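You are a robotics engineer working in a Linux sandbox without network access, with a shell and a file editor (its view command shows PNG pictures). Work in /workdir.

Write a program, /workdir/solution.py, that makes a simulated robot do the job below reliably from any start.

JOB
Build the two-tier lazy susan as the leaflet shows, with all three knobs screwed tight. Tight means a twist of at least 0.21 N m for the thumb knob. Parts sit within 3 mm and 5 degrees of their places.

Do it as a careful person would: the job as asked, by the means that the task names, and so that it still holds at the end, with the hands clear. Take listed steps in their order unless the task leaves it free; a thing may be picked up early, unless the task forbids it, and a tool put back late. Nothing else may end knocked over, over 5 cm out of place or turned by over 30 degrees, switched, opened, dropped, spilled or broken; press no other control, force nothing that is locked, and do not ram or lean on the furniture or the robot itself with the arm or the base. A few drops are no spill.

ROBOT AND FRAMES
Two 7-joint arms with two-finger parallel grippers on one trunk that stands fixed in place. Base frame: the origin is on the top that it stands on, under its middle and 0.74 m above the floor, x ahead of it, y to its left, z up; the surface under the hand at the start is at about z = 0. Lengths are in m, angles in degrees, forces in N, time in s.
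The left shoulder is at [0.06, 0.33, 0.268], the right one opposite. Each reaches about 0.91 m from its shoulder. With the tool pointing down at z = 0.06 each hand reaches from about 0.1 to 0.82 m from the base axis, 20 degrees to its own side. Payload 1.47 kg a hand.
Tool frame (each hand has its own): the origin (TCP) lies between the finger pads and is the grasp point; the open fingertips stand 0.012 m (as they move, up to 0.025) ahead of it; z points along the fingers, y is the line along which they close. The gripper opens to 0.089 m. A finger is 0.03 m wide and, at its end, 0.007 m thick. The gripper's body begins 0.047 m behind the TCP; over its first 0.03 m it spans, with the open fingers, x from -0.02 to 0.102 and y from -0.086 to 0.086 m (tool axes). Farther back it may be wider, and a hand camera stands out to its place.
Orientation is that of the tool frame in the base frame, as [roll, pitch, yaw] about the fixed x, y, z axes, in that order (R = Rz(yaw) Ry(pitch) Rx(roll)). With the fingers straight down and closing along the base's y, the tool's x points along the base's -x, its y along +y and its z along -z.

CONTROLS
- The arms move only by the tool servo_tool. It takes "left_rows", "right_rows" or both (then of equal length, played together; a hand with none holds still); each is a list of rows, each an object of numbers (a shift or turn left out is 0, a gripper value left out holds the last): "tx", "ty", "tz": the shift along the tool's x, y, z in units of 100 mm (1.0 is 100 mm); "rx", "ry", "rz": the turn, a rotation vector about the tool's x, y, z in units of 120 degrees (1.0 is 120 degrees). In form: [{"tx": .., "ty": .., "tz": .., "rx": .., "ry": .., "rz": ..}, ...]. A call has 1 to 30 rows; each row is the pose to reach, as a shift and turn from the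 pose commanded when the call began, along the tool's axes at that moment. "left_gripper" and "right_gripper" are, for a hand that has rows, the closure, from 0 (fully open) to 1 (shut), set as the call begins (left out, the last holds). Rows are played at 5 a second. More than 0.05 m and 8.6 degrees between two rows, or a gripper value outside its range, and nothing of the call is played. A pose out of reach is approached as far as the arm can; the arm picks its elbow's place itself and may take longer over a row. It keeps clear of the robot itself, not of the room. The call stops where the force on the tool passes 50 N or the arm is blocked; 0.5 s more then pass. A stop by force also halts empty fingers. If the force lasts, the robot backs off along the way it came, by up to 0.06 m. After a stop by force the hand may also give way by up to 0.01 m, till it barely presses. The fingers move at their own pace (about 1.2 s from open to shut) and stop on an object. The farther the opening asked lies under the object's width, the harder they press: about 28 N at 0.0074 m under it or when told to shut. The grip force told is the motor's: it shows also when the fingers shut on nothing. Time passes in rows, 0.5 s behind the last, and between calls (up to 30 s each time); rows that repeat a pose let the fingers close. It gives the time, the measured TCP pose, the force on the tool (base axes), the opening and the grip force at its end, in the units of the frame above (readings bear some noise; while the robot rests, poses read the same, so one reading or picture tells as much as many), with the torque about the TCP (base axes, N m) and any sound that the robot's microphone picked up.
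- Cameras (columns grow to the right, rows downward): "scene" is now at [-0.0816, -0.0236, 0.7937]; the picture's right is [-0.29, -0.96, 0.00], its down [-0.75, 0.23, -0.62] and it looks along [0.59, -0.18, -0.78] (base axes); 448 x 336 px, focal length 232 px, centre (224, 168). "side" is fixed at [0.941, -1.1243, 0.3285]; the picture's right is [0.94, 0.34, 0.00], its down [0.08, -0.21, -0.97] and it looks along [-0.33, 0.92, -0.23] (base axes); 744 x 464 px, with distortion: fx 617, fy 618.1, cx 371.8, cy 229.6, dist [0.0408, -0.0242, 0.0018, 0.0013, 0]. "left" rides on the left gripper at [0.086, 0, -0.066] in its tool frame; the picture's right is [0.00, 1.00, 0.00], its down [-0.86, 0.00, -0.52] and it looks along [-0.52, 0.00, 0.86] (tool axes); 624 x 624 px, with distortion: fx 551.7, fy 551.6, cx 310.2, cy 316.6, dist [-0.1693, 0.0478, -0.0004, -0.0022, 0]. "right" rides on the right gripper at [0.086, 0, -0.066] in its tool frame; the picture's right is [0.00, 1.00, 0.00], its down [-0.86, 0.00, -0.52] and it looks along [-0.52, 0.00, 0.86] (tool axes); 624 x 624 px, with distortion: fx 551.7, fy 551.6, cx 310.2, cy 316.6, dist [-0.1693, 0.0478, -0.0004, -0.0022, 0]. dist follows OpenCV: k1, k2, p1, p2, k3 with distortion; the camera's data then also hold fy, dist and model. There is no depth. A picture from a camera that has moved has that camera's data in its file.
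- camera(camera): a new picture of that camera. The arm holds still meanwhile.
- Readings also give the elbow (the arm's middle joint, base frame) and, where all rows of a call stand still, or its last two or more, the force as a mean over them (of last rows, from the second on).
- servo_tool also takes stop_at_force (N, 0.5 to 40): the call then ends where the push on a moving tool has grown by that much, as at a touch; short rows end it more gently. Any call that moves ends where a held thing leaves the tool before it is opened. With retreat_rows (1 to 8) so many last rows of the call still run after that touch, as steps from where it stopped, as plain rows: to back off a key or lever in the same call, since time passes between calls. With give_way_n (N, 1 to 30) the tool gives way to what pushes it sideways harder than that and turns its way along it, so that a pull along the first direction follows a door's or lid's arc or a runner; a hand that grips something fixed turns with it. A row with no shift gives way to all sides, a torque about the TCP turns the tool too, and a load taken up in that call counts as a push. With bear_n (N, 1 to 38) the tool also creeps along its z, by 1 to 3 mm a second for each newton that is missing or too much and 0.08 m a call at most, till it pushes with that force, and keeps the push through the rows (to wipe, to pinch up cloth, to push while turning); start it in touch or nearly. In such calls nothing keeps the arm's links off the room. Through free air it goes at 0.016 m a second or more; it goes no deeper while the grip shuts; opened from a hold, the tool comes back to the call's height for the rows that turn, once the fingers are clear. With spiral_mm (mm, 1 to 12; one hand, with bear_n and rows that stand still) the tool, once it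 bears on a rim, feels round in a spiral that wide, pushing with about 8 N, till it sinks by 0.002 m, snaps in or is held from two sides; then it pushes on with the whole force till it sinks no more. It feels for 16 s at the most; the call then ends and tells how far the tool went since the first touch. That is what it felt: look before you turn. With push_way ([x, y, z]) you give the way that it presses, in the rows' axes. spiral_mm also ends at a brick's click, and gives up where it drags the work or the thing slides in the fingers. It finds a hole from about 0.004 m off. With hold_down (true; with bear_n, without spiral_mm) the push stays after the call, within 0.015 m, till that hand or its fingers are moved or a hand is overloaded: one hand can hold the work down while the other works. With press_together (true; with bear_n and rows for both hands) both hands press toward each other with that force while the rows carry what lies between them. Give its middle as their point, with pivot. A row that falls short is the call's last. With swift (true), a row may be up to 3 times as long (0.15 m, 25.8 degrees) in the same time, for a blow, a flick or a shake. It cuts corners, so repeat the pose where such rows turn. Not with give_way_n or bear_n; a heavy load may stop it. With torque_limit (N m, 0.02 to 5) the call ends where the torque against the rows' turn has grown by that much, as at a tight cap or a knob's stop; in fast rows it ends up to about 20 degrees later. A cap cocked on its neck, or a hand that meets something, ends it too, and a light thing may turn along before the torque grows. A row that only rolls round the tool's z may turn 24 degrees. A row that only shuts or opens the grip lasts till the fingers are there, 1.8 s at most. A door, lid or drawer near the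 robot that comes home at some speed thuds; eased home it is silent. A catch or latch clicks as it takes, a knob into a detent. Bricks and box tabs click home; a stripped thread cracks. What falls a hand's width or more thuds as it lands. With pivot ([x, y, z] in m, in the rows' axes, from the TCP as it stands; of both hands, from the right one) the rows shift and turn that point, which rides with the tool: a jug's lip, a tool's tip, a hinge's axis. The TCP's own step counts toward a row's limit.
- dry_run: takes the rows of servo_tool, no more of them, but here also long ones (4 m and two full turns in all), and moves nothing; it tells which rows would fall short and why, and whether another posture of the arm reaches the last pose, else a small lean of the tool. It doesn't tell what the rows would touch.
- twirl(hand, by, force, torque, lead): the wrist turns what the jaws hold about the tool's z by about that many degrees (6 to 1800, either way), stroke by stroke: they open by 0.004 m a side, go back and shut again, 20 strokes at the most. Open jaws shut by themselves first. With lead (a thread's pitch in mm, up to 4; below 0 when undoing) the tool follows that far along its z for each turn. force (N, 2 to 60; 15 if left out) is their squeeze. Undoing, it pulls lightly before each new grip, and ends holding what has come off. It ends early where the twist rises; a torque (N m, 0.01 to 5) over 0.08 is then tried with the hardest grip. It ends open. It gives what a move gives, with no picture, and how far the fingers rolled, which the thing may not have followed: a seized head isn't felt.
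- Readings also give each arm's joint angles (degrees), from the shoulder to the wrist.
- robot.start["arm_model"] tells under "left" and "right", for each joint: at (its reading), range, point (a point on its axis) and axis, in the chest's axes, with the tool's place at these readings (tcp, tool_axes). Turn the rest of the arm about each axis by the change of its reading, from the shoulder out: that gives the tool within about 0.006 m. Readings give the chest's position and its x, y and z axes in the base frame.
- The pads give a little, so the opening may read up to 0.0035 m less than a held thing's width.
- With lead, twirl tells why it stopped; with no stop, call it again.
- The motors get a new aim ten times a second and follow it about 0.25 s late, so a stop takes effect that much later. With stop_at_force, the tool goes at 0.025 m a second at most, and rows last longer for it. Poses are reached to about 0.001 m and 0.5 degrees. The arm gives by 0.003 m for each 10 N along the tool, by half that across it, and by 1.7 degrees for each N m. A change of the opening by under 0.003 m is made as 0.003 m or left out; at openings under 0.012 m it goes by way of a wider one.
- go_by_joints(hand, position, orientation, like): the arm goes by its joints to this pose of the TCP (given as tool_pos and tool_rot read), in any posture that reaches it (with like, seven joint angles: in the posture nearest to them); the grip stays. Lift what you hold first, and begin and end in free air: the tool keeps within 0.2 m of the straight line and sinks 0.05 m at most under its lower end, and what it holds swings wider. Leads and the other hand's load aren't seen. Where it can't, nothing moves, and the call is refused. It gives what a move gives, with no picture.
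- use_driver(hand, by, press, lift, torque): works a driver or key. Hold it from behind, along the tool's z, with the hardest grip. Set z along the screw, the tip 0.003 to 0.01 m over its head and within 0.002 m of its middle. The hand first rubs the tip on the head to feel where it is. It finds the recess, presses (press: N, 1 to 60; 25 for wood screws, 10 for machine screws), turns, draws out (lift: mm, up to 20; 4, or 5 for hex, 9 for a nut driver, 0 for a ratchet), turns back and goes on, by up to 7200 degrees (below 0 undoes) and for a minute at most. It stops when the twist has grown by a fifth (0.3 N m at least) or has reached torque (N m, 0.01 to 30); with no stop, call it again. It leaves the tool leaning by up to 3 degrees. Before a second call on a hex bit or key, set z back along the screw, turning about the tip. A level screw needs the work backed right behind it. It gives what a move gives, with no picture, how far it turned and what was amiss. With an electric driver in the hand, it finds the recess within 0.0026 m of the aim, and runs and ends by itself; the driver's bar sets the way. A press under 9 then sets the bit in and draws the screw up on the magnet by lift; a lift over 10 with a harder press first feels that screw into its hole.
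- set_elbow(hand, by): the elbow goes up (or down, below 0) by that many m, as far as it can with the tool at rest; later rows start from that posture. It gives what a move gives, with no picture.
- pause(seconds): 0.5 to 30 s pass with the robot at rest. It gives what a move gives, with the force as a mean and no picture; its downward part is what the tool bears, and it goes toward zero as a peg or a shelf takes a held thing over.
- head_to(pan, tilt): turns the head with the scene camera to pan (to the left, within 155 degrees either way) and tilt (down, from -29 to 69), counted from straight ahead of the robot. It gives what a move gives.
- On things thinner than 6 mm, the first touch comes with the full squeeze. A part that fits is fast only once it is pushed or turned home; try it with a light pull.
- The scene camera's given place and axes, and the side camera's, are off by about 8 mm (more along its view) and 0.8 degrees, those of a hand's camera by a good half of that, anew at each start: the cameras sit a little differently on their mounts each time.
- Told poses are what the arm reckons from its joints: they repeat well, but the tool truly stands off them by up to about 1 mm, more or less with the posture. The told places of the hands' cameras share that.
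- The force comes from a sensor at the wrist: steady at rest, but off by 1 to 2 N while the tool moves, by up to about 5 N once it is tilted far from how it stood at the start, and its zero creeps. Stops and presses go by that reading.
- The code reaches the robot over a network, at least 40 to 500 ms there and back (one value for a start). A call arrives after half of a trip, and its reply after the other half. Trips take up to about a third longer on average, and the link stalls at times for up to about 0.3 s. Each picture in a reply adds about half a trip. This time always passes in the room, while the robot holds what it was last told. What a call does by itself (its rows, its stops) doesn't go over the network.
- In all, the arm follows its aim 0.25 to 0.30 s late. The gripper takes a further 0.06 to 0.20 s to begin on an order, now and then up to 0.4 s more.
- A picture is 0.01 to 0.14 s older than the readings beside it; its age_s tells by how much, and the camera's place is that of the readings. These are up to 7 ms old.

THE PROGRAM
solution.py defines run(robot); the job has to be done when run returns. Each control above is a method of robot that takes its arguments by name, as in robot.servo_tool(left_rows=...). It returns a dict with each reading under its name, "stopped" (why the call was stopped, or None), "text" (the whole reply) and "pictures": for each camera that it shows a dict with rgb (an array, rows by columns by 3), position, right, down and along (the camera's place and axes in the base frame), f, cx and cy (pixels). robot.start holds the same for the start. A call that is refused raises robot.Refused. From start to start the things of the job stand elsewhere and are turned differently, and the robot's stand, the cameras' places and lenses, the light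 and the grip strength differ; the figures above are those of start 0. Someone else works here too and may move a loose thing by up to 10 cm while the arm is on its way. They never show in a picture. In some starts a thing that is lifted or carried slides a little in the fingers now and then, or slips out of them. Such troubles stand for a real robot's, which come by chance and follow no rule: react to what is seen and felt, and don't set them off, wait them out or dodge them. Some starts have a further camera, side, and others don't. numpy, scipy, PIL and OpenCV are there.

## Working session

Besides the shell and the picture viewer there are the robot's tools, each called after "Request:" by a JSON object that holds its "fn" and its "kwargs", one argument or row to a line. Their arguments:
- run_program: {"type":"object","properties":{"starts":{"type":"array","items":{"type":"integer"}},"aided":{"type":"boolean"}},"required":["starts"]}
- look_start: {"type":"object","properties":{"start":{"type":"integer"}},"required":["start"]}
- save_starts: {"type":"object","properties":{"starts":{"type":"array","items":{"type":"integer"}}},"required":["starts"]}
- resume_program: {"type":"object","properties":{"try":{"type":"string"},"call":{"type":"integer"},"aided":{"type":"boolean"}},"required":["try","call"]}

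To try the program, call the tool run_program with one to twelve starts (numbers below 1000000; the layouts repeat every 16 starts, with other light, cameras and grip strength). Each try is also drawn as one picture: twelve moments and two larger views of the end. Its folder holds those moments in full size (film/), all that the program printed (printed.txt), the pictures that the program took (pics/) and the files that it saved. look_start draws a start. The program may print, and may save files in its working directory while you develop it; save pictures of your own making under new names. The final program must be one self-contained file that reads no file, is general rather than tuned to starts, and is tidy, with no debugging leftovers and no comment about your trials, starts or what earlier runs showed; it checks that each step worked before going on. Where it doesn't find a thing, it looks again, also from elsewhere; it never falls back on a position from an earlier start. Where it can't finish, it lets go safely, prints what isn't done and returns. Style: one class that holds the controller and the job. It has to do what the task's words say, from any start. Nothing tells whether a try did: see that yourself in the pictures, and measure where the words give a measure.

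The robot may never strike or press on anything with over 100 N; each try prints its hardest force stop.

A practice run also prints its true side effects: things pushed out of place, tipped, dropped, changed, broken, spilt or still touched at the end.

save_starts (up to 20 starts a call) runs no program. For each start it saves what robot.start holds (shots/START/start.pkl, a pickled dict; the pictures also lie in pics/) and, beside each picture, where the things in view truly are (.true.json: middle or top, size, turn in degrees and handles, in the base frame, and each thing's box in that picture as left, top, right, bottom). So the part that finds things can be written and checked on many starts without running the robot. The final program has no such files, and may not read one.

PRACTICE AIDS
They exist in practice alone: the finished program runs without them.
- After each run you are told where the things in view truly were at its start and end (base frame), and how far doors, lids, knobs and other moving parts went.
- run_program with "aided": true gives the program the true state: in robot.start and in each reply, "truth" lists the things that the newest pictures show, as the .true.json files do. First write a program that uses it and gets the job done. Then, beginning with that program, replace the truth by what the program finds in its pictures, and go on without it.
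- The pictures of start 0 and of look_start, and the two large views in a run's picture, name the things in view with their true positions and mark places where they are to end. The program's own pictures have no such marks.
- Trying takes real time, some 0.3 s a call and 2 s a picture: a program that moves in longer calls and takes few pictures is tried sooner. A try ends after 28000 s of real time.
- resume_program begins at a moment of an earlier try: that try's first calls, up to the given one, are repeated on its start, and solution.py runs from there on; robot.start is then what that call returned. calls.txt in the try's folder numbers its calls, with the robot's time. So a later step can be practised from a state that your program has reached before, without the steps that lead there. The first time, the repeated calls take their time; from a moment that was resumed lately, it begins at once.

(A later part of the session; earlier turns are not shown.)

```bash
cd /workdir && cat p1.py
```

```text
"""Builds the two-tier lazy susan: ball ring, lower tier, three posts, upper tier, three knobs.

Parts are found by fitting their edges to the hand cameras' pictures. Poses are 4 x 4
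matrices in the base frame; a part's own frame has its origin at the middle of its foot.
"""
from collections import namedtuple
from contextlib import suppress
from functools import lru_cache
from itertools import islice, product
from types import SimpleNamespace

import cv2
import numpy as np
from numpy.linalg import inv, norm
from scipy.optimize import least_squares
from scipy.spatial import Delaunay
from scipy.spatial.transform import Rotation

MM = 0.001
DEG = np.pi / 180


# ---------------------------------------------------------------- poses

def shift(x=0.0, y=0.0, z=0.0):
    pose = np.eye(4)
    pose[:3, 3] = x, y, z
    return pose


def frame(position, rotation):
    pose = shift(*position)
    pose[:3, :3] = rotation.as_matrix()
    return pose


def turn(axis, degrees):
    return frame((0, 0, 0), Rotation.from_euler(axis, degrees, degrees=True))


def twist(vector):
    """The pose, or stack of poses, for a shift followed by a rotation vector."""
    vector = np.asarray(vector, float)
    pose = np.tile(np.eye(4), vector.shape[:-1] + (1, 1))
    pose[..., :3, :3] = Rotation.from_rotvec(vector[..., 3:]).as_matrix()
    pose[..., :3, 3] = vector[..., :3]
    return pose


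def apply(pose, points):
    return np.asarray(points) @ np.swapaxes(pose[..., :3, :3], -1, -2) + pose[..., None, :3, 3]


def wrap(degrees, period=360):
    return (degrees + period / 2) % period - period / 2


def yaw_of(pose):
    return np.degrees(np.arctan2(pose[1, 0], pose[0, 0]))


def tilt_of(pose):
    return np.degrees(np.arccos(np.clip(pose[2, 2], -1, 1)))


def levelled(pose):
    return shift(*pose[:3, 3]) @ turn("z", yaw_of(pose))


def apart(a, b):
    """Horizontal distance between two poses."""
    return norm(a[:2, 3] - b[:2, 3])


def angle_between(a, b):
    return np.degrees(np.arccos(np.clip((np.trace(a[:3, :3].T @ b[:3, :3]) - 1) / 2, -1, 1)))


def span(half, step):
    count = round(half / step)
    return np.arange(-count, count + 1) * step


def grid(*axes):
    return np.stack(np.meshgrid(*axes, indexing="ij"), -1).reshape(-1, len(axes)).astype(float)


# ---------------------------------------------------------------- shapes

Solid = namedtuple("Solid", "radius bore z0 z1 sides x y yaw footless", defaults=(0.0, 0.0, 0.0, False))


def solid(radius, z0, z1, bore=0, sides=0):
    """An upright cylinder, or a prism whose radius is half its width over the flats (mm)."""
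    return Solid(radius * MM, bore * MM, z0 * MM, z1 * MM, sides)


STATIONS = [turn("z", angle) @ shift(0.066) for angle in (0, 120, 240)]


def placed(model, poses):
    """Upright copies of a model's solids at these poses."""
    return [shape._replace(x=pose[0, 3], y=pose[1, 3], yaw=yaw_of(pose) * DEG,
                           z0=shape.z0 + pose[2, 3], z1=shape.z1 + pose[2, 3]) for pose in poses for shape in model]


POST_TOP = [solid(5.5, 98, 100, sides=4)._replace(footless=True), solid(2.8, 100, 113.3)]
POST_END = [solid(6, 85, 98, sides=4)._replace(footless=True), *POST_TOP]
MODELS = {
    "base": [solid(75, 0, 11.5), solid(38, 11.5, 16), solid(5, 18, 39)],
    "ring": [solid(55, 1.5, 8.8, bore=38.9)],
    "lower tier": [solid(95, 0, 24, bore=92), solid(94, 0, 4), solid(12, 4, 14, bore=5.2),
                   *placed([solid(9.3, 4, 22, bore=7.2, sides=4)], STATIONS)],
    "post": [solid(6, 0, 98, sides=4), *POST_TOP],
    "upper tier": [solid(95, 0, 15.8, bore=92), solid(94, 0, 4), *placed([solid(4, 3.9, 4)], STATIONS)],
    "knob": [solid(7.9, 0, 16.7), solid(13.3, 16.7, 29.4)],
}
SEATS = {
    "base": [shift()],
    "ring": [shift(z=0.012)],
    "lower tier": [shift(z=0.022)],
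    "post": [station @ shift(z=0.026) for station in STATIONS],
    "upper tier": [shift(z=0.126)],
    "knob": [station @ shift(z=0.130) for station in STATIONS],
}
LEAFLET_LEAN = turn("y", -29)
LEAFLET_DRAWINGS = [(-0.152, 0.063), (-0.051, 0.057), (0.05, 0.076), (0.151, 0.07), (0.05, 0.204), (0.151, 0.178)]

CAMERA_MOUNT = shift(0.0864, 0, -0.0671) @ turn("xyz", (-31.14, 0, 90))


def middle_of(kind):
    return shift(z=max(shape.z1 for shape in MODELS[kind]) / 2)


def fingertip(gap):
    """How far the fingertips stand ahead of the TCP at this opening."""
    return np.sqrt(0.055 ** 2 - (gap / 2 - 0.009) ** 2) - 0.030


def finger_boxes(gap):
    """Boxes (low corner, high corner) round the fingers, in the tool frame."""
    tip, inner = fingertip(gap), gap / 2
    boxes = [((-0.015, inner, tip - 0.021), (0.015, inner + 0.007, tip)),
             ((-0.015, inner, tip - 0.045), (0.015, inner + 0.013, tip - 0.021)),
             ((-0.018, inner + 0.002, tip - 0.072), (0.018, inner + 0.03, tip - 0.045))]
    return np.sort([np.multiply(box, (1, side, 1)) for box in boxes for side in (1, -1)], axis=1)


def corners(shape, spacing):
    """Points round the lower and the upper end of a solid."""
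    count = shape.sides or max(12, int(2 * np.pi * shape.radius / spacing))
    angles = shape.yaw + (np.arange(count) + 0.5) * 2 * np.pi / count
    radius = shape.radius / (np.cos(np.pi / count) if shape.sides else 1)
    ring = np.c_[shape.x + radius * np.cos(angles), shape.y + radius * np.sin(angles)]
    return np.array([np.c_[ring, np.full(count, z)] for z in (shape.z0, shape.z1)])


def inside(model, points, margin=0.15 * MM):
    hit = np.zeros(points.shape[:-1], bool)
    for shape in model:
        level = (points[..., 2] > shape.z0 + margin) & (points[..., 2] < shape.z1 - margin)
        x, y = points[level, 0] - shape.x, points[level, 1] - shape.y
        r = np.hypot(x, y)
        if shape.sides:
            r *= np.cos(wrap(np.arctan2(y, x) - shape.yaw, 2 * np.pi / shape.sides))
        hit[level] |= (r < shape.radius - margin) & (r > shape.bore + margin if shape.bore else True)
    return hit


def cloud(model, spacing):
    """Points that fill a model."""
    points = np.vstack([grid(shape.x + span(1.5 * shape.radius, spacing), shape.y + span(1.5 * shape.radius, spacing),
                             np.linspace(shape.z0, shape.z1, 2 + int((shape.z1 - shape.z0) / spacing / 2)))
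                        for shape in model])
    rims = [np.vstack(corners(shape, spacing)) for shape in model]
    return np.vstack([points[inside(model, points, margin=-0.1 * MM)], *rims])


CLOUDS = {kind: cloud(model, 4 * MM) for kind, model in MODELS.items()}


def wall_edges(shape, radius, eye, spacing):
    """Yields points and tangents along the edges of a solid's outer or inner wall."""
    centre = np.array([shape.x, shape.y, 0])
    if shape.sides:
        half = radius * np.tan(np.pi / shape.sides)
        count = max(2, int(2 * half / spacing))
        faces = shape.yaw + np.arange(shape.sides) * 2 * np.pi / shape.sides
        angles = np.repeat(faces, count)
        along = np.tile(np.linspace(-0.7, 0.7, count) * half, shape.sides)
        uprights, distance = faces + np.pi / shape.sides, np.hypot(radius, half)
    else:
        count = int(np.clip(2 * np.pi * radius / spacing, 10, 120))
        angles, along = np.arange(count) * 2 * np.pi / count, np.zeros(count)
        dx, dy, _ = eye - centre
        spread = np.arccos(radius / max(radius, np.hypot(dx, dy)))
        uprights = np.arctan2(dy, dx) + np.array([-spread, spread] if radius == shape.radius else [])
        distance = radius
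    outward = np.c_[np.cos(angles), np.sin(angles), 0 * angles]
    tangents = np.c_[-np.sin(angles), np.cos(angles), 0 * angles]
    for z in (shape.z0, shape.z1)[shape.footless:]:
        yield centre + radius * outward + along[:, None] * tangents + (0, 0, z), tangents
    count = min(int((shape.z1 - shape.z0) / spacing / 1.5), 16)
    heights = np.linspace(shape.z0, shape.z1, count + 2)[1:-1]
    for angle in uprights:
        yield (centre + grid(distance * np.cos(angle), distance * np.sin(angle), heights),
               np.tile((0, 0, 1.0), (count, 1)))


def outline(model, eye, spacing):
    """Points and tangents of the edges that can be seen from eye, in the model's frame."""
    edges = [edge for shape in model for radius in (shape.radius, shape.bore) if radius
             for edge in wall_edges(shape, radius, eye, spacing)]
    points, tangents = (np.vstack(column) for column in zip(*edges))
    rays = (eye - points) / norm(eye - points, axis=1, keepdims=True)
    steps = np.r_[0.6:6:0.7, 6:40:2] * MM
    seen = ~inside(model, points[:, None] + rays[:, None] * steps[:, None]).any(1)
    return points[seen], tangents[seen]


# ---------------------------------------------------------------- pictures

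def make_view(picture, gap, correction):
    """A hand camera's picture with its lens, its pose and the tool's pose."""
    axes = np.c_[picture["right"], picture["down"], picture["along"]]
    told = frame(picture["position"], Rotation.from_matrix(axes))
    rgb = np.ascontiguousarray(picture["rgb"], np.uint8)
    view = SimpleNamespace(
        rgb=rgb, tone=cv2.GaussianBlur(np.sqrt(rgb.astype(np.float32) + 8), (0, 0), 0.8),
        focal=np.array([picture["f"], picture.get("fy", picture["f"])]),
        centre=np.array([picture["cx"], picture["cy"]]),
        distortion=np.asarray(picture.get("dist", np.zeros(5)), float),
        told=told, tool=told @ inv(CAMERA_MOUNT), gap=gap, edges=None, dark=None)
    correct_view(view, correction)
    return view


def correct_view(view, correction):
    """Sets the camera's true pose and masks the fingers out."""
    view.pose = view.told @ correction
    view.hidden = np.ones(view.rgb.shape[:2], np.uint8)
    view.hidden[4:-4, 4:-4] = 0
    for low, high in finger_boxes(view.gap):
        paint(view.hidden, view, apply(view.tool, grid(*zip(low, high))), border=4)


def pixels(view, points):
    """Pixels of points given in the camera's own frame."""
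    depth = np.maximum(points[..., 2], 0.01)
    x, y = points[..., 0] / depth, points[..., 1] / depth
    k1, k2, p1, p2, k3 = view.distortion
    r2 = np.minimum(x * x + y * y, 1.5)
    radial = 1 + r2 * (k1 + r2 * (k2 + r2 * k3))
    u = x * radial + 2 * p1 * x * y + p2 * (r2 + 2 * x * x)
    v = y * radial + 2 * p2 * x * y + p1 * (r2 + 2 * y * y)
    return np.stack([u, v], -1) * view.focal + view.centre


def project(view, points):
    return pixels(view, apply(inv(view.pose), points))


def on_plane(view, uv, z):
    """The points at height z that these pixels show."""
    lens = np.vstack([np.c_[np.diag(view.focal), view.centre], (0, 0, 1)])
    xy = cv2.undistortPoints(np.array(uv, float).reshape(-1, 1, 2), lens, view.distortion)[:, 0]
    rays = np.c_[xy, np.ones(len(xy))] @ view.pose[:3, :3].T
    return view.pose[:3, 3] + rays * (z - view.pose[2, 3]) / np.minimum(rays[:, 2:], -0.01)


def nearest(view, uv):
    """Row and column indices of pixels; those outside the picture fall on its hidden border."""
    rows, columns = view.hidden.shape
    return (np.clip(uv[..., 1] + 0.5, 0, rows - 1).astype(int),
            np.clip(uv[..., 0] + 0.5, 0, columns - 1).astype(int))


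def paint(mask, view, points, border=0):
    hull = cv2.convexHull(np.clip(project(view, points), -2000, 3000).round().astype(np.int32))
    cv2.fillConvexPoly(mask, hull, 1)
    if border:
        cv2.polylines(mask, [hull], True, 1, 2 * border)


def silhouette(view, kind, pose, border=0):
    mask = np.zeros_like(view.hidden)
    for shape in MODELS[kind]:
        paint(mask, view, apply(pose, np.vstack(corners(shape, 4 * MM))), border)
    return mask


def without(view, things):
    """A copy of the view in which these (kind, pose) things are masked out."""
    masks = [silhouette(view, kind, pose, border=3) for kind, pose in things]
    return SimpleNamespace(**{**vars(view), "hidden": np.max([view.hidden, *masks], axis=0)})


def colour_mask(view, hues, saturation):
    hsv = cv2.cvtColor(cv2.blur(view.rgb, (5, 5)), cv2.COLOR_RGB2HSV)
    return cv2.inRange(hsv, (hues[0] // 2, int(255 * saturation), 20), (hues[1] // 2, 255, 255)) > 0


def teal_mask(view):
    return colour_mask(view, (130, 215), 0.25)


def round_kernel(size):
    return cv2.getStructuringElement(cv2.MORPH_ELLIPSE, (size, size))


def dark_mask(view):
    """Compact patches that are blacker than their surroundings and not merely teal in shadow."""
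    if view.dark is None:
        rgb = cv2.blur(view.rgb, (3, 3)).astype(np.float32)
        greenish = np.maximum(rgb[..., 1] - rgb[..., 0], 0)
        light = rgb.max(2) + 2 * greenish + np.maximum(rgb[..., 0] - rgb[..., 2], 0)
        size = int(0.045 * view.focal[0] / max(view.pose[2, 3] - 0.1, 0.15))
        around = cv2.morphologyEx(light, cv2.MORPH_CLOSE, np.ones((size, size), np.uint8))
        dark = (light < np.minimum(0.57 * around, 160)) & (greenish < 12)
        view.dark = cv2.morphologyEx(dark.astype(np.uint8), cv2.MORPH_OPEN, round_kernel(13))
    return view.dark > view.hidden


def edge_maps(view):
    """For eight directions, how clearly an edge crosses near each pixel (0 to 255)."""
    if view.edges is None:
        dx, dy = (cv2.Sobel(view.tone, cv2.CV_32F, *order, scale=1 / 8) for order in ((1, 0), (0, 1)))
        xx, xy, yy = (dx * dx).sum(2), (dx * dy).sum(2), (dy * dy).sum(2)
        faint = max(0.08, 2.5 * float(np.sqrt(np.median(xx + yy))))
        ways = [(float(np.cos(a)), float(np.sin(a))) for a in np.arange(8) * np.pi / 8]
        slopes = [np.sqrt(np.abs(xx * c * c + xy * 2 * c * s + yy * s * s)) for c, s in ways]
        maps = []
        for k in range(8):
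            clear = np.maximum(slopes[k] - 1.5 * slopes[k - 4], 0) ** 2
            near = cv2.dilate(255 * clear / (clear + faint ** 2), np.ones((3, 3), np.uint8))
            maps.append(cv2.GaussianBlur(near, (0, 0), 1).astype(np.uint8))
        view.edges = np.array(maps)
    return view.edges


# ---------------------------------------------------------------- fitting shapes to pictures

def model_edges(view, model, to_camera):
    """Edge points of a model that face the camera, with their pixels and normals."""
    eye = inv(to_camera)[:3, 3]
    points, tangents = outline(model, eye, 5 * norm(eye) / view.focal[0])
    uv = pixels(view, apply(to_camera, points))
    along = pixels(view, apply(to_camera, points + 0.1 * MM * tangents)) - uv
    return points, uv, along[:, ::-1] * (-1, 1) / (norm(along, axis=1, keepdims=True) + 1e-12)


def edge_scores(views, model, poses):
    """For a stack of similar poses, the share of the model's edges that the pictures bear out."""
    found, seen = np.zeros(len(poses)), np.zeros(len(poses))
    for view in views:
        to_camera = inv(view.pose) @ poses
        middle = to_camera[len(poses) // 2]
        if norm(middle[:2, 3]) > 0.75 * middle[2, 3] + model[0].radius:
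            continue
        points, _, normals = model_edges(view, model, middle)
        if len(points):
            some = slice(None, None, 1 + len(points) // 150)
            ways = np.round(np.arctan2(normals[some, 1], normals[some, 0]) * 8 / np.pi).astype(int) % 8
            at = nearest(view, pixels(view, apply(to_camera, points[some])))
            shown = view.hidden[at] == 0
            found += (edge_maps(view)[(ways, *at)] * shown).mean(1) / 255
            seen += shown.mean(1)
    return found / (seen + 0.3)


def edge_score(views, model, pose):
    return edge_scores(views, model, pose[None])[0]


def search(views, model, pose, axes, about=None):
    """The best of a grid of shifts and turns of pose, taken in the frame about."""
    about = pose if about is None else about
    poses = about @ twist(grid(*axes)) @ inv(about) @ pose
    return poses[edge_scores(views, model, poses).argmax()]


def find_edges(view, uv, normals, reach):
    """Offset along each normal to the likeliest edge, and that edge's weight (0 to 1)."""
    offsets = span(2 * reach + 1.5, 0.5)
    at = (uv[:, None] + normals[:, None] * offsets[:, None]).astype(np.float32)
    profile = cv2.remap(view.tone, at, None, cv2.INTER_LINEAR, borderMode=cv2.BORDER_REPLICATE)
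    slope = norm(profile[:, 2:] - profile[:, :-2], axis=2)
    before, middle, after = slope[:, :-2], slope[:, 1:-1], slope[:, 2:]
    offsets = offsets[2:-2]
    weight = middle ** 2 / (middle ** 2 + 0.2 ** 2)
    merit = ((middle >= before) & (middle > after)) * weight * np.exp(-0.5 * (offsets / reach) ** 2)
    best = np.arange(len(uv)), merit.argmax(1)
    bend = np.minimum(before[best] - 2 * middle[best] + after[best], -1e-6)
    fine = np.clip(0.25 * (before[best] - after[best]) / bend, -0.25, 0.25)
    return offsets[best[1]] + fine, weight[best] * (merit[best] > 0)


def fit(views, model, pose, freedom, about=None, reach=4):
    """Refines a pose on the pictures' edges; returns it with the share of edges that match.

    freedom is the doubt in the pose along (mm) and round (degrees) the axes of the frame about.
    """
    about = pose if about is None else about
    scale = np.multiply(freedom, [MM] * 3 + [DEG] * 3)
    x, quality = np.zeros(6), 0.0
    for width in np.maximum(reach * 0.7 ** np.arange(7), 1.3):
        trials = about @ twist((x + 1e-3 * np.eye(7, 6, -1)) * scale) @ inv(about) @ pose
        matches = []
        for view in views:
            to_camera = inv(view.pose) @ trials
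            points, uv, normals = model_edges(view, model, to_camera[0])
            shown = view.hidden[nearest(view, uv)] == 0
            if shown.sum() > 5:
                points, uv, normals = points[shown], uv[shown], normals[shown]
                slopes = 1e3 * ((pixels(view, apply(to_camera[1:], points)) - uv) * normals).sum(2).T
                matches.append((slopes, *find_edges(view, uv, normals, width)))
        if not matches:
            return pose, 0.0
        slopes, offsets, weights = (np.concatenate(column) for column in zip(*matches))
        step = np.zeros(6)
        for _ in range(4):
            trust = weights / (1 + ((slopes @ step - offsets) / (0.4 * width)) ** 2) / (1 + width) ** 2
            step = np.linalg.solve(slopes.T * trust @ slopes + np.eye(6), slopes.T * trust @ offsets - x)
        x += step
        quality = float(np.mean(weights * np.exp(-0.5 * (slopes @ step - offsets) ** 2)))
    return about @ twist(x * scale) @ inv(about) @ pose, quality


def sweep(views, model, starts, region, step, count):
    """The best separate places for a model within region (x, y, half depth, half width)."""
    x, y, depth, width = region
    tile = twist(grid(span(12 * step, step), span(12 * step, step), 0, 0, 0, 0))
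    peaks = []
    for start, (dx, dy) in product(starts, grid(span(depth, 25 * step), span(width, 25 * step))):
        poses = tile @ shift(x + dx, y + dy) @ start
        scores = edge_scores(views, model, poses)
        peaks.append((scores.max(), poses[scores.argmax()]))
    return distinct(peaks)[:count]


def distinct(rated):
    """The poses of (rating, pose) pairs, best first, without repeats of the same place."""
    kept = []
    for _, pose in sorted(rated, key=lambda pair: -pair[0]):
        if all(apart(pose, other) > 0.018 for other in kept):
            kept.append(pose)
    return kept


def round_solids(model):
    return [shape for shape in model if not (shape.x or shape.y)]


def fit_disc(views, model, pose, play=0.008, guests=()):
    """Pose of the base, the ring or a tier within play of pose; its match as a whole and at the stations.

    guests are the solids of parts that may or may not stand at the stations.
    """
    plain = round_solids(model)
    marks = model[len(plain):]
    near = span(play, 1.5 * MM)
    level = search(views, plain, pose, (near, near, span(play, 3 * MM), 0, 0, 0))
    found, quality = fit(views, plain, level, (4, 4, 4, 3, 3, 0))
    for about_x, about_y in grid(span(7 * DEG, 7 * DEG), span(7 * DEG, 7 * DEG)):
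        if 0.2 < quality < 0.58:
            leaning, _ = fit(views, plain, pose @ twist((0, 0, 0.008, about_x, about_y, 0)), (8, 8, 8, 6, 6, 0), reach=14)
            other = fit(views, plain, leaning, (4, 4, 4, 3, 3, 0))
            found, quality = other if other[1] > quality + 0.08 else (found, quality)
    if not marks:
        return found, quality, quality
    turned = [found @ turn("z", angle) for angle in range(-60, 60, 10)]
    fine = twist(grid(0, 0, span(1.5 * MM, 1.5 * MM), 0, 0, span(5 * DEG, DEG)))
    scores = np.array([sum(edge_scores(views, shapes, start @ fine).reshape(3, -1).max(0)
                           for shapes in (marks, guests) if shapes) for start in turned])
    coarse, step = np.unravel_index(scores.argmax(), scores.shape)
    return *fit(views, model, turned[coarse] @ fine[step], (2, 2, 2, 2, 2, 1), reach=2), scores.max()


def find_disc(views, model, region, height=0.006):
    """The pose of the base, the ring or a tier within region, or None."""
    rated = []
    for start in sweep(views, round_solids(model), [shift(z=height)], region, 4 * MM, 4):
        if not all(view.hidden[nearest(view, project(view, start[None, :3, 3]))] for view in views):
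            pose, *match = fit_disc(views, model, start)
            rated.append((min(match), pose))
    match, pose = max(rated, key=lambda pair: pair[0], default=(0, None))
    return pose if match > 0.48 else None


def standing_posts(views, region):
    """Yields poses of what may be posts that stand upright or lean in their holders."""
    model, near, leans = MODELS["post"], span(3 * MM, MM), span(10 * DEG, DEG)
    starts = [shift(z=0.008) @ turn("z", angle) for angle in (0, 30, 60)]
    for spot in sweep(views, POST_END, starts, region, 2.5 * MM, 10):
        tops = [search(views, POST_END, spot @ turn("z", angle), (near, near, 2 * near, 0, 0, 0))
                for angle in range(0, 90, 15)]
        top = max(tops, key=lambda pose: edge_score(views, POST_END, pose))
        yield search(views, model, top, (0, 0, 0, leans, leans, 0), top @ shift(z=0.1))


def fallen_posts(views, region):
    """Yields poses of what may be posts on their sides, along straight edges in the pictures."""
    model, middle = MODELS["post"], shift(z=0.05)
    rated = []
    for view, colour in product(views, (0, 2)):
        lines = cv2.createLineSegmentDetector().detect(view.rgb[..., colour].copy())[0]
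        for ends in [] if lines is None else lines.reshape(-1, 2, 2):
            a, b = on_plane(view, ends, 0.02)
            if 0.045 < norm(b - a) < 0.12 and np.all(np.abs(a[:2] - region[:2]) < region[2:]):
                lie = turn("yz", (90, np.degrees(np.arctan2(b[1] - a[1], b[0] - a[0])))) @ inv(middle)
                spots = np.array([shift(*on_plane(view, ends, z)[:, :2].mean(0), z - 0.006) for z in np.r_[12:50:3] * MM])
                poses = np.vstack(spots[:, None] @ lie @ twist(grid(0, span(9 * MM, 1.5 * MM), 0, 0, 0, 0)))
                scores = edge_scores(views, model, poses)
                rated.append((scores.max(), poses[scores.argmax()] @ middle))
    for spot, angle in product(distinct(rated)[:24], (0, 180)):
        spot = spot @ turn("x", angle)
        axes = (span(4 * MM, 2 * MM), span(2 * MM, MM), span(0.032, 2 * MM), 0, span(16 * DEG, 4 * DEG), 0)
        yield search(views, model, spot @ inv(middle), axes, spot)


def post_evidence(views, pose):
    """How well the second-best picture bears out both a whole post and its upper end."""
    scores = [0, 0]
    for view in views:
        if not view.hidden[nearest(view, project(view, apply(pose, grid(0, 0, (0.03, 0.114)))))].any():
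            scores.append(min(edge_score([view], model, pose) for model in (MODELS["post"], POST_TOP)))
    return sorted(scores)[-2]


def find_posts(views, candidates, least):
    """Those candidates whose match reaches least, best first."""
    middle = shift(z=0.06)
    rated = []
    for start in candidates:
        pose, quality = fit(views, MODELS["post"], start, (2, 2, 3, 1.5, 1.5, 8), start @ middle, reach=3)
        match = min(quality, 1.2 * post_evidence(views, pose))
        if match > least:
            rated.append((match, levelled(pose @ middle) if tilt_of(pose) < 3.5 else pose @ middle))
    return [pose @ inv(middle) for pose in distinct(rated)]


def knob_overlap(views, pose):
    """How well a knob at pose covers a black patch in the best three pictures (0 to 1)."""
    shares = []
    for view in views:
        shape = silhouette(view, "knob", pose)
        x, y, width, height = cv2.boundingRect(shape)
        window = np.s_[max(y - height // 4, 0):y + height * 5 // 4, max(x - width // 4, 0):x + width * 5 // 4]
        shown, dark = shape[window] > view.hidden[window], dark_mask(view)[window]
        if shown.sum() > 0.9 * shape[window].sum():
            shares.append((shown & dark).sum() / (shown.sum() + (dark > shown).sum() / 2))
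    return sum(sorted(shares)[-3:]) / np.clip(len(shares), 2, 3)


def fit_knob(views, spot):
    """Rating and pose of the knob whose middle is near spot, whether it stands, lies or is upside down."""
    model, near = MODELS["knob"], span(6 * MM, 1.5 * MM)
    rated = []
    for lean in [np.eye(4), turn("y", 180)] + [turn("yz", (82, angle)) for angle in range(0, 360, 30)]:
        pose = search(views, model, spot @ lean @ shift(z=-0.02), (near, near, span(0.016, 2 * MM), 0, 0, 0), spot)
        lying = abs(lean[2, 2]) < 0.5
        pose, quality = fit(views, model, pose, (2, 2, 2, 15 * lying, 12 * lying, 0), pose @ shift(z=0.02))
        buried = apply(pose, CLOUDS["knob"])[:, 2].min() < -0.005
        rated.append((quality + knob_overlap(views, pose) - buried, pose))
    return max(rated, key=lambda pair: pair[0])


def find_knobs(views, region):
    spots = []
    for view in views:
        _, _, stats, centres = cv2.connectedComponentsWithStats(dark_mask(view).astype(np.uint8))
        for (*_, width, height, area), centre in zip(stats[1:], centres[1:]):
            if area > max(400, 0.35 * max(width, height) ** 2):
                spots += [shift(*on_plane(view, centre, z)[0]) for z in np.r_[8:50:5, 138:160:5] * MM]
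    spots = [(knob_overlap(views, spot @ shift(z=-0.02)), spot) for spot in spots
             if np.all(np.abs(spot[:2, 3] - region[:2]) < region[2:])]
    fits = [fit_knob(views, spot) for spot in distinct([pair for pair in spots if pair[0] > 0.5])]
    return distinct([pair for pair in fits if pair[0] > 1.2])


def find_leaflet(views):
    """Pose of the middle of the leaflet's foot, from the teal drawings on it."""
    drawn = np.array([(0, y + dy, z + dz) for y, z in LEAFLET_DRAWINGS
                      for dy, dz in grid((-0.02, 0.02), (-0.02, 0.02))])
    blank = np.vstack([grid(0, span(0.2, 0.05), (0.003, 0.138)), grid(0, span(0.2, 0.1), (0.04, 0.1)),
                       grid(0, (-0.25, 0.25), (0.05, 0.08, 0.19)), grid(0, (-0.15, -0.05), 0.19)])
    places = grid(np.arange(0.15, 0.55, 0.01), span(0.4, 0.01), 0, 0, 0, span(24 * DEG, 4 * DEG))
    poses = twist(places)
    scores = np.zeros(len(poses))
    for view in views:
        teal = teal_mask(view) & (view.hidden == 0)
        for points, sign in ((drawn, 1), (blank, -1)):
            scores += sign * teal[nearest(view, project(view, apply(poses @ LEAFLET_LEAN, points)))].sum(1)
    return poses[scores.argmax()] if scores.max() > 10 else None
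```

```bash
cd /workdir && sed -n 1,470p p2.py
```

```text
def leaflet_points(pose):
    return apply(pose @ LEAFLET_LEAN, grid(0, span(0.22, 4 * MM), np.arange(0, 0.315, 4 * MM)))


def find_cloth(views):
    """Points over the ground that the yellow cloth may cover."""
    points = [np.empty((0, 3))]
    for view in views:
        yellow = colour_mask(view, (36, 70), 0.62) & (view.hidden == 0)
        rows, columns = np.nonzero(cv2.morphologyEx(yellow.astype(np.uint8), cv2.MORPH_OPEN, np.ones((15, 15)))[::4, ::4])
        if len(rows):
            points += [on_plane(view, np.c_[columns, rows] * 4, 0.05) + (0, 0, 0.06)]
    return np.vstack(points)


def looks_bare(views, points):
    """Whether the pictures show an even surface without any edge under and round these points."""
    patch = np.vstack(points[::25, None] * (1, 1, 0) + grid(span(0.012, 3 * MM), span(0.012, 3 * MM), 0.005))
    shares = []
    for view in views:
        at = nearest(view, project(view, patch))
        if not view.hidden[at].any():
            shares.append(np.mean(edge_maps(view)[(slice(None), *at)].max(0) > 190))
    return bool(shares) and np.median(shares) < 0.01


# ---------------------------------------------------------------- room to move

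SIDES = {"left": 1, "right": -1}
FULL_GAP = 0.0888
CELL = 2 * MM


@lru_cache(maxsize=32)
def hand_points(gap):
    """Points over the fingers, the gripper's body, the camera and the wrist, in the tool frame."""
    body = [((-0.022, -0.086, -0.077), (0.03, 0.086, -0.047)), ((0.03, -0.05, -0.077), (0.102, 0.05, -0.047)),
            ((-0.04, -0.06, -0.115), (0.115, 0.06, -0.085)), ((-0.05, -0.05, -0.19), (0.05, 0.05, -0.115)),
            ((-0.1, -0.1, -0.29), (0.1, 0.1, -0.2))]
    boxes = [(box, 7 * MM) for box in finger_boxes(gap)] + [(box, 0.012 - box[1][2] / 12) for box in body]
    return np.vstack([grid(*(np.linspace(a, b, 2 + int((b - a) / spacing)) for a, b in zip(*box)))
                      for box, spacing in boxes])


def cells(points):
    return (np.clip(points[..., 0] / CELL + 0.5, 0, 499).astype(int),
            np.clip(points[..., 1] / CELL + 500.5, 0, 999).astype(int))


def height_map(points, margin):
    """The height of the highest point within margin of each cell of the table."""
    heights = np.full((500, 1000), -0.002, np.float32)
    np.maximum.at(heights, cells(points), points[:, 2].astype(np.float32))
    return cv2.dilate(heights, round_kernel(2 * round(margin / CELL) + 1))


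def headroom(heights, tools, points):
    """How far points that ride on the tool stay above a height map."""
    points = apply(tools, points)
    return (points[..., 2] - heights[cells(points)]).min(-1)


def shoulder(hand):
    return np.array([0.06, 0.33 * SIDES[hand], 0.268])


def bearing(hand, pose):
    x, y, _ = pose[:3, 3] - shoulder(hand)
    return np.degrees(np.arctan2(y, x))


def spare_reach(hand, tool):
    """How much farther the arm could stretch at this tool pose."""
    x, y, z = (tool[:3, 3] - shoulder(hand)) @ tool[:3, :3]
    return 0.644 - np.hypot(np.hypot(x, y) - 0.076, z - 0.247)


def within_reach(hand, tool, spare=0.0):
    """The tool pose, drawn toward the shoulder as far as the arm needs."""
    for _ in range(3):
        lacking = max(spare - spare_reach(hand, tool), 0)
        tool = shift(*(turn("z", bearing(hand, tool)) @ shift(-1.1 * lacking))[:3, 3]) @ tool
    return tool


def pointing_down(heading, pitch=0):
    return turn("xz", (180, heading)) @ turn("y", pitch)


def coordinates(hand, tool):
    """Position, lean and heading of the tool; the heading is unwrapped to suit the wrist's range."""
    axis = np.cross((0, 0, -1), tool[:3, 2])
    lean = axis * np.arctan2(norm(axis), -tool[2, 2]) / (norm(axis) + 1e-12)
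    ahead = bearing(hand, tool)
    heading = ahead + wrap(yaw_of(twist([0, 0, 0, *-lean]) @ tool) - ahead)
    return np.r_[tool[:3, 3], lean[:2], heading * DEG]


def tool_at(place):
    return twist([*place[:5], 0]) @ pointing_down(place[5] / DEG)


def eased(way, stride):
    """Tool poses along a way of coordinates that start and end gently."""
    steps = np.diff(way, axis=0)
    lengths = np.maximum(norm(steps[:, :3], axis=1) / stride, norm(steps[:, 3:], axis=1) / (6 * DEG))
    marks = np.r_[0, np.cumsum(lengths + 1e-9)]
    count = int(marks[-1]) + 3
    progress = np.cumsum(np.minimum(np.minimum(np.arange(count) + 1, count - np.arange(count)), 3))
    places = [np.interp(progress / progress[-1] * marks[-1], marks, column) for column in np.transpose(way)]
    return [tool_at(place) for place in np.transpose(places)]


def row(step):
    values = np.r_[step[:3, 3] * 10, Rotation.from_matrix(step[:3, :3]).as_rotvec() / (120 * DEG)]
    return dict(zip(("tx", "ty", "tz", "rx", "ry", "rz"), map(float, values)))


def strain(hand, tool, gap, maps):
    """How awkward a tool pose is; infinite where the hand can't get there."""
    spare = min(spare_reach(hand, shift(z=z) @ tool) for z in (0, 0.04))
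    if spare < 0.002 or -tool[2, 2] < np.cos(58 * DEG) or abs(tool[2, 1]) > 0.45:
        return np.inf
    place = coordinates(hand, tool)
    ahead = bearing(hand, tool) * DEG
    roll, lean = abs(place[5] - ahead), norm(place[3:5])
    tight, roomy = (headroom(heights, tool, hand_points(gap)) for heights in maps)
    if tight < -0.001 or roll + lean / 2 > 150 * DEG:
        return np.inf
    outward = max(tool[:2, 2] @ (np.cos(ahead), np.sin(ahead)) - 0.2, 0)
    return 0.3 * roll ** 2 + 4 * lean + 8 * outward + 60 * max(0.02 - spare, 0) + 2 * (roomy < -0.001)


Grasp = namedtuple("Grasp", "tool width cost seats")
Plan = namedtuple("Plan", "cost hand kind pose grasp width target")


def grasp(tip, width, pitch=0, spin=0, cost=0, seats=True):
    """A grip with the fingertips at tip (mm, in the part's frame); seats if it will do for fitting the part."""
    tool = turn("z", spin) @ shift(*np.multiply(tip, MM)) @ pointing_down(0, pitch) @ shift(z=-fingertip(width * MM))
    return Grasp(tool, width * MM, cost, seats)


GRASPS = {
    "ring": [grasp((0, 46 * side, 4.5), 18) for side in (1, -1)],
    "lower tier": [grasp((0, 0, 5.5), 24)] + [grasp((0, 93.5 * side, 7), 3, cost=8) for side in (1, -1)],
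    "post": [grasp((0, 0, 71), 12, pitch) for pitch in (0, 10, 20)]
            + [grasp((6.8, 0, z), 12, -38, seats=False) for z in (62, 78)]
            + [grasp((-3, 0, z), 12, -90, seats=False) for z in (50, 25, 75)],
    "upper tier": [grasp((0, 93.5 * side, 5.5), 3, spin=spin) for side in (1, -1) for spin in range(0, 120, 15)],
    "knob": [grasp((0, 0, 9), 28), grasp((0, 0, 13), 28, 15), grasp((0.5, 0, 17), 28, -38, seats=False),
             grasp((-7, 0, 22), 28, -85, seats=False), grasp((0, 0, 7.5), 16, 142, seats=False),
             grasp((0, 0, 13), 16, 180, seats=False)],
}
DISCS = ("base", "ring", "lower tier", "upper tier")
SYMMETRY = {"ring": 15, "lower tier": 15, "post": 90, "upper tier": 120, "knob": 15}
SUPPORT = {"ring": "base", "lower tier": "base", "post": "lower tier", "upper tier": "lower tier", "knob": "upper tier"}
ENTRY = {"ring": 0.006, "lower tier": 0.019, "post": 0.018, "upper tier": 0.014, "knob": 0.004}
BOARD_HEIGHT = 0.009
RIM_SAG = 1.8
THREAD_TRAVEL = 0.006
TIGHT, TIGHT_AIM = 0.21, 0.28
WORK_AREA = (0.56, 0.0, 0.28, 0.8)


def resting(kind, pose):
    """The pose, raised or lowered till the part would rest on one of the boards."""
    return shift(z=BOARD_HEIGHT - apply(pose, CLOUDS[kind])[:, 2].min()) @ pose


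def refit(views, kind, pose, play=0.006, extras=(), guests=()):
    """Pose of a part that is expected within play of pose, or None if it isn't there."""
    model = [*MODELS[kind], *extras]
    if kind in DISCS:
        found, quality, _ = fit_disc(views, model, pose, play, guests)
        return found if quality > 0.42 else None
    near = span(min(play, 0.006), MM)
    found = search(views, model, pose, (near, near, span(play, 1.5 * MM), 0, 0, 0))
    lean = 0.2 if abs(pose[2, 2]) > 0.999 else 4
    found, _ = fit(views, model, found, (3, 3, 3, lean, lean, 8 * (kind == "post")), found @ middle_of(kind), reach=6)
    shapes, least = (POST_END, 0.48) if kind == "post" else (model, 0.38)
    return found if edge_score(views, shapes, found) > least else None


def post_slide(view, pose):
    """How far a held post has slid from pose: its top face mirrors the black gripper, its sides don't."""
    heights = np.arange(0.07, 0.104, MM / 4)
    face = apply(pose, grid(0, 0, heights)) + grid(0.006, span(2 * MM, MM), 0)[:, None]
    at = nearest(view, project(view, face))
    light = view.rgb[at].mean((0, 2))
    steps = np.flatnonzero((light[5:] < 0.65 * light[:-5]) & (view.hidden[at][2, 5:] == 0))
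    return 0.0995 - heights[steps[0]] if len(steps) else 0.0


def held_pose(views, kind, hold):
    """Where the carried part sits in the tool frame, given where it sat when it was gripped."""
    views = [SimpleNamespace(**{**vars(view), "pose": inv(view.tool) @ view.pose}) for view in views]
    model, pads = MODELS[kind], shift(z=fingertip(views[0].gap) - 0.005)
    if kind == "post":
        slide = post_slide(views[-1], hold)
        if slide < 0.004:
            return hold
        views = [view for view in views if abs(post_slide(view, hold) - slide) < 0.002]
        leans = (0, 0, 0, span(1.5 * DEG, DEG / 4), span(6 * DEG, DEG / 4), 0)
        return search(views, model, hold @ shift(z=-slide), leans, pads)
    views = views[-1:]
    if kind == "knob":
        slid = search(views, model, hold, (0, 0, np.arange(32) * MM / 2, 0, 0, 0), pads)
        moved = slid[2, 3] > hold[2, 3] + 0.002 and edge_score(views, model, slid) > edge_score(views, model, hold) + 0.15
        return slid if moved else hold
    slides = (span(3 * MM, 1.5 * MM), span(MM, MM), np.arange(8) * MM, span(8 * DEG, DEG), span(8 * DEG, 2 * DEG), 0)
    kept, slid = (fit(views, model, start, (0.5, 0.7, 0.7, 2, 1, 1), pads, reach=6)
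                  for start in (hold, search(views, model, hold, slides, pads)))
    return slid[0] if slid[1] > kept[1] + 0.15 else kept[0]


# ---------------------------------------------------------------- the robot and its job

class LazySusanBuilder:
    """Works with one arm at a time. A step that fails raises RuntimeError and is tried again."""

    def __init__(self, robot):
        self.robot = robot
        self.reading, self.tools = {}, {}
        self.note(robot.start)
        self.hand = "left"
        self.corrections = {hand: np.eye(4) for hand in SIDES}
        self.load = None
        self.axis = None
        self.inspector = None
        self.built = {kind: [] for kind in SEATS}
        self.loose = {kind: [] for kind in GRASPS}
        self.leaflet = None
        self.clutter = np.empty((0, 3))
        self.table = None
        self.surveys = 0
        self.overview = []

    # ------------------------------------------------------------ moving

    def note(self, reply):
        self.reading = reply
        for hand in SIDES:
            rotation = Rotation.from_euler("xyz", reply[hand + "_tool_rot"], degrees=True)
            self.tools[hand] = frame(reply[hand + "_tool_pos"], rotation)

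    @property
    def tool(self):
        return self.tools[self.hand]

    @property
    def gap(self):
        return self.reading[self.hand + "_finger_gap"]

    def follow(self, poses, **options):
        """Plays the tool poses as rows; returns whether they all were played."""
        start = self.tool
        for first in range(0, len(poses), 30):
            some = poses[first:first + 30]
            rows = {self.hand + "_rows": [row(inv(start) @ pose) for pose in some]}
            self.note(self.robot.servo_tool(**rows, **options))
            if self.reading["stopped"]:
                return False
            start = some[-1]
        return True

    def glide(self, way, stride, **options):
        poses = [within_reach(self.hand, pose) for pose in eased(way, stride)]
        if not self.follow(poses + poses[-1:], **options):
            raise RuntimeError(f"a move was cut short: {self.reading['stopped']}")
        if norm((self.tool - poses[-1])[:3, 3]) > 0.005 or angle_between(self.tool, poses[-1]) > 3:
            raise RuntimeError("the arm fell short of its aim")

    def move(self, goal):
        """A short straight move close to things, which ends if the tool meets one."""
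        self.glide([coordinates(self.hand, pose) for pose in (self.tool, goal)], 0.005, stop_at_force=12)

    def obstacles(self, but=None):
        things = [(kind, pose) for kind, poses in self.loose.items() for pose in poses if pose is not but]
        things += [(kind, self.axis @ seat) for kind, seats in self.built.items() for seat in seats]
        return np.vstack([self.clutter] + [apply(pose, CLOUDS[kind]) for kind, pose in things])

    def clearance(self, tools):
        """How far the hand and its load stay above everything known, at these tool poses."""
        points = hand_points(round(self.gap, 3))
        if self.load:
            slid = shift(z=0.016 * (self.load.kind == "post")) @ self.load.hold
            points = np.vstack([points, apply(slid, CLOUDS[self.load.kind])])
        return headroom(np.maximum(height_map(self.obstacles(), 0.014), 0.03), np.array(tools), points)

    def travel(self, goal):
        """Goes to goal on an arc over whatever is in the way."""
        start, end = (coordinates(self.hand, pose) for pose in (self.tool, goal))
        length = norm(end[:2] - start[:2]) + 0.1 * norm(end[3:] - start[3:])
        marks = np.linspace(0, length, 2 + int(length / 0.01))
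        way = np.linspace(start, end, len(marks))
        needed = way[:, 2] + 0.014 - self.clearance([tool_at(place) for place in way])
        way[:, 2] = np.maximum(way[:, 2], (needed - np.abs(marks[:, None] - marks)).max(1))
        self.glide([start, *way, end], 0.022 if self.load else 0.04)

    def descend(self, depth, stride=MM, force=3.5):
        """Lowers the tool by depth or till it touches something; returns whether it touched."""
        drops = np.linspace(0, depth, 2 + int(depth / stride))[1:]
        return not self.follow([shift(z=-drop) @ self.tool for drop in drops], stop_at_force=force)

    def grip(self, gap):
        self.follow([self.tool], **{self.hand + "_gripper": float(np.clip(1 - gap / FULL_GAP, 0, 1))})

    def raise_elbow(self):
        """Brings the arm from its first posture to one with the elbow up and the camera on the far side."""
        side = SIDES[self.hand]
        x, y, z = self.tool[:3, 3]
        way = np.vstack([np.linspace((0, 0, 0), (0, 0, 0.38 - z), 6)[1:],
                         np.linspace((0, 0, 0.38 - z), (0.5 - x, 0.33 * side - y, 0.38 - z), 16)[1:]])
        self.follow([shift(*step) @ self.tool for step in way])
        self.note(self.robot.go_by_joints(hand=self.hand, position=[0.52, 0.33 * side, 0.37],
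                                          orientation=[180, 0, 0], like=[0, 0, 0, 95, 0, 80, 0]))

    def park(self):
        """Takes the hand out of the way, and the arm back to its best posture."""
        side = SIDES[self.hand]
        spot = [0.54, 0.5 * side, 0.32]
        self.travel(shift(*spot) @ pointing_down(15 * side))
        with suppress(self.robot.Refused):
            self.note(self.robot.go_by_joints(hand=self.hand, position=spot, orientation=[180, 0, 15 * side],
                                              like=[-20, 6, 0, 95, 0, 79, 0]))

    def use(self, hand):
        if hand != self.hand or abs(self.reading[hand + "_joint angles"][2]) > 55:
            self.park()
        self.hand = hand

    # ------------------------------------------------------------ looking

    def look(self):
        picture = self.robot.camera(camera=self.hand)["pictures"][self.hand]
        view = make_view(picture, self.gap, self.corrections[self.hand])
        self.tools[self.hand] = view.tool
        return view

    def look_at(self, spot, distance, heading, pitch=12):
        """A view with spot in its middle, or as near to that as reach and obstacles allow."""
        ahead = bearing(self.hand, spot)
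        attitude = pointing_down(ahead + heading, pitch)
        tool = shift(*spot[:3, 3] - (attitude @ CAMERA_MOUNT @ shift(z=distance))[:3, 3]) @ attitude
        for _ in range(2):
            tool = within_reach(self.hand, tool, 0.012)
            tool = shift(z=max(0.022 - self.clearance(tool), 0)) @ tool
        self.travel(tool)
        return self.look()

    def scan(self):
        """Views from high up along this arm's half of the table, from other places at each survey."""
        x, pitch, offset = [(0.54, 24, 0), (0.6, 12, 0.05), (0.5, 26, 0.025)][self.surveys % 3]
        self.grip(FULL_GAP)
        views = []
        for y in np.linspace(0.06, 0.6, 5) + offset:
            self.travel(shift(x, y * SIDES[self.hand], 0.34) @ pointing_down(0, pitch))
            views.append(self.look())
        return views

    def calibrate(self, kind, pose):
        """Finds how the camera sits on this hand from views of a part from several sides."""
        sights = []
        for heading, pitch, distance in ((-85, 8, 0.3), (0, 22, 0.33), (85, 8, 0.3), (0, -5, 0.33)):
            view = self.look_at(pose, distance, heading, pitch)
            own = refit([view], kind, pose, play=0.02)
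            if own is None:
                raise RuntimeError(f"the {kind} isn't where it was")
            points, uv, normals = model_edges(view, MODELS[kind], inv(view.pose) @ own)
            shown = view.hidden[nearest(view, uv)] == 0
            sights.append((view, points[shown], uv[shown], normals[shown]))

        def misfit(x):
            errors = [((pixels(view, apply(inv(view.told @ twist(x[:6])) @ pose @ twist(x[6:]), points)) - uv)
                       * normals).sum(1) for view, points, uv, normals in sights]
            return np.concatenate([*errors, x * np.repeat((200, 150, 10, 10), 3)])

        best = least_squares(misfit, np.zeros(12), x_scale=MM)
        if np.std(best.fun) > 0.8:
            raise RuntimeError(f"the views of the {kind} disagree")
        self.corrections[self.hand] = twist(best.x[:6])

    def find_surroundings(self):
        views = []
        for hand, side in SIDES.items():
            self.use(hand)
            for y in (0.06, 0.4):
                self.travel(shift(0.5, (y + 0.05 * (self.surveys % 3)) * side, 0.36) @ pointing_down(0, -3))
                views.append(self.look())
        self.leaflet = find_leaflet(views)
        if self.leaflet is None:
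            raise RuntimeError("the leaflet wasn't seen")
        self.clutter = np.vstack([leaflet_points(self.leaflet), find_cloth(views)])

    def get_ready(self):
        """Finds the obstacles, calibrates both cameras and takes stock of the parts."""
        if self.leaflet is None:
            self.find_surroundings()
        overview = []
        for hand in sorted(SIDES, key=lambda hand: hand != self.hand):
            self.use(hand)
            views = self.scan()
            self.mask_leaflet(views)
            half = (0.56, 0.3 * SIDES[hand], 0.28, 0.45)
            discs = self.find_discs(views, ("lower tier", "upper tier", "base"), half)
            if not discs:
                raise RuntimeError(f"the {hand} camera saw no part")
            self.calibrate(*min(discs.items(), key=lambda disc: apart(disc[1], shift(0.5, half[1])) + (disc[0] == "base")))
            for view in views:
                correct_view(view, self.corrections[hand])
            overview += views
        self.take_stock(overview)
        self.table = Delaunay([pose[:2, 3] for poses in [[self.axis], *self.loose.values()] for pose in poses])
        holders = [apply(pose, cloud([solid(12, 0, 12, sides=4)], 4 * MM)) for pose in self.loose["post"]]
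        self.clutter = np.vstack([self.clutter, *holders])

    def mask_leaflet(self, views):
        for view in views:
            points = leaflet_points(self.leaflet)[::7]
            ahead = apply(inv(view.pose), points)
            points = points[norm(ahead[:, :2], axis=1) < 1.1 * ahead[:, 2]]
            if len(points):
                paint(view.hidden, view, points)

    @staticmethod
    def find_discs(views, kinds, region):
        found = {}
        for kind in kinds:
            pose = find_disc([without(view, found.items()) for view in views], MODELS[kind], region)
            if pose is not None:
                found[kind] = pose
        return found

    def lacking(self, kind):
        return len(SEATS[kind]) - len(self.built[kind])

    def take_stock(self, views):
        """Finds what is built so far and all the parts that are still loose."""
        self.mask_leaflet(views)
        self.overview = views
        for view in views:
            edge_maps(view)
        kinds = [kind for kind in ("lower tier", "upper tier", "ring") if self.lacking(kind)]
        discs = self.find_discs(views, kinds + ["base"] * self.lacking("lower tier"), WORK_AREA)
        if "base" in discs:
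            self.axis, self.built["base"] = levelled(discs["base"]), SEATS["base"]
        elif self.axis is None:
            raise RuntimeError("the base wasn't seen")
        elif self.built["lower tier"]:
            self.find_carousel(views)
        for kind in DISCS[1:]:
            self.loose[kind] = [discs[kind]] if kind in discs else []
        self.loose["knob"] = self.off_seats("knob", find_knobs(views, WORK_AREA))
        posts = []
        for candidates, least in ((standing_posts, 0.43), (fallen_posts, 0.53)):
            if len(posts) < self.lacking("post"):
                posts += self.off_seats("post", find_posts(views, candidates(views, WORK_AREA), least))
        self.loose["post"] = posts

    def find_carousel(self, views):
        deck = self.top_deck()
        region = (*self.axis[:2, 3], 0.1, 0.1)
        pose = find_disc(views, round_solids(MODELS[deck]), region, SEATS[deck][0][2, 3])
        if pose is not None:
            self.axis = shift(*(pose - self.axis)[:2, 3]) @ self.axis

    def top_deck(self):
```

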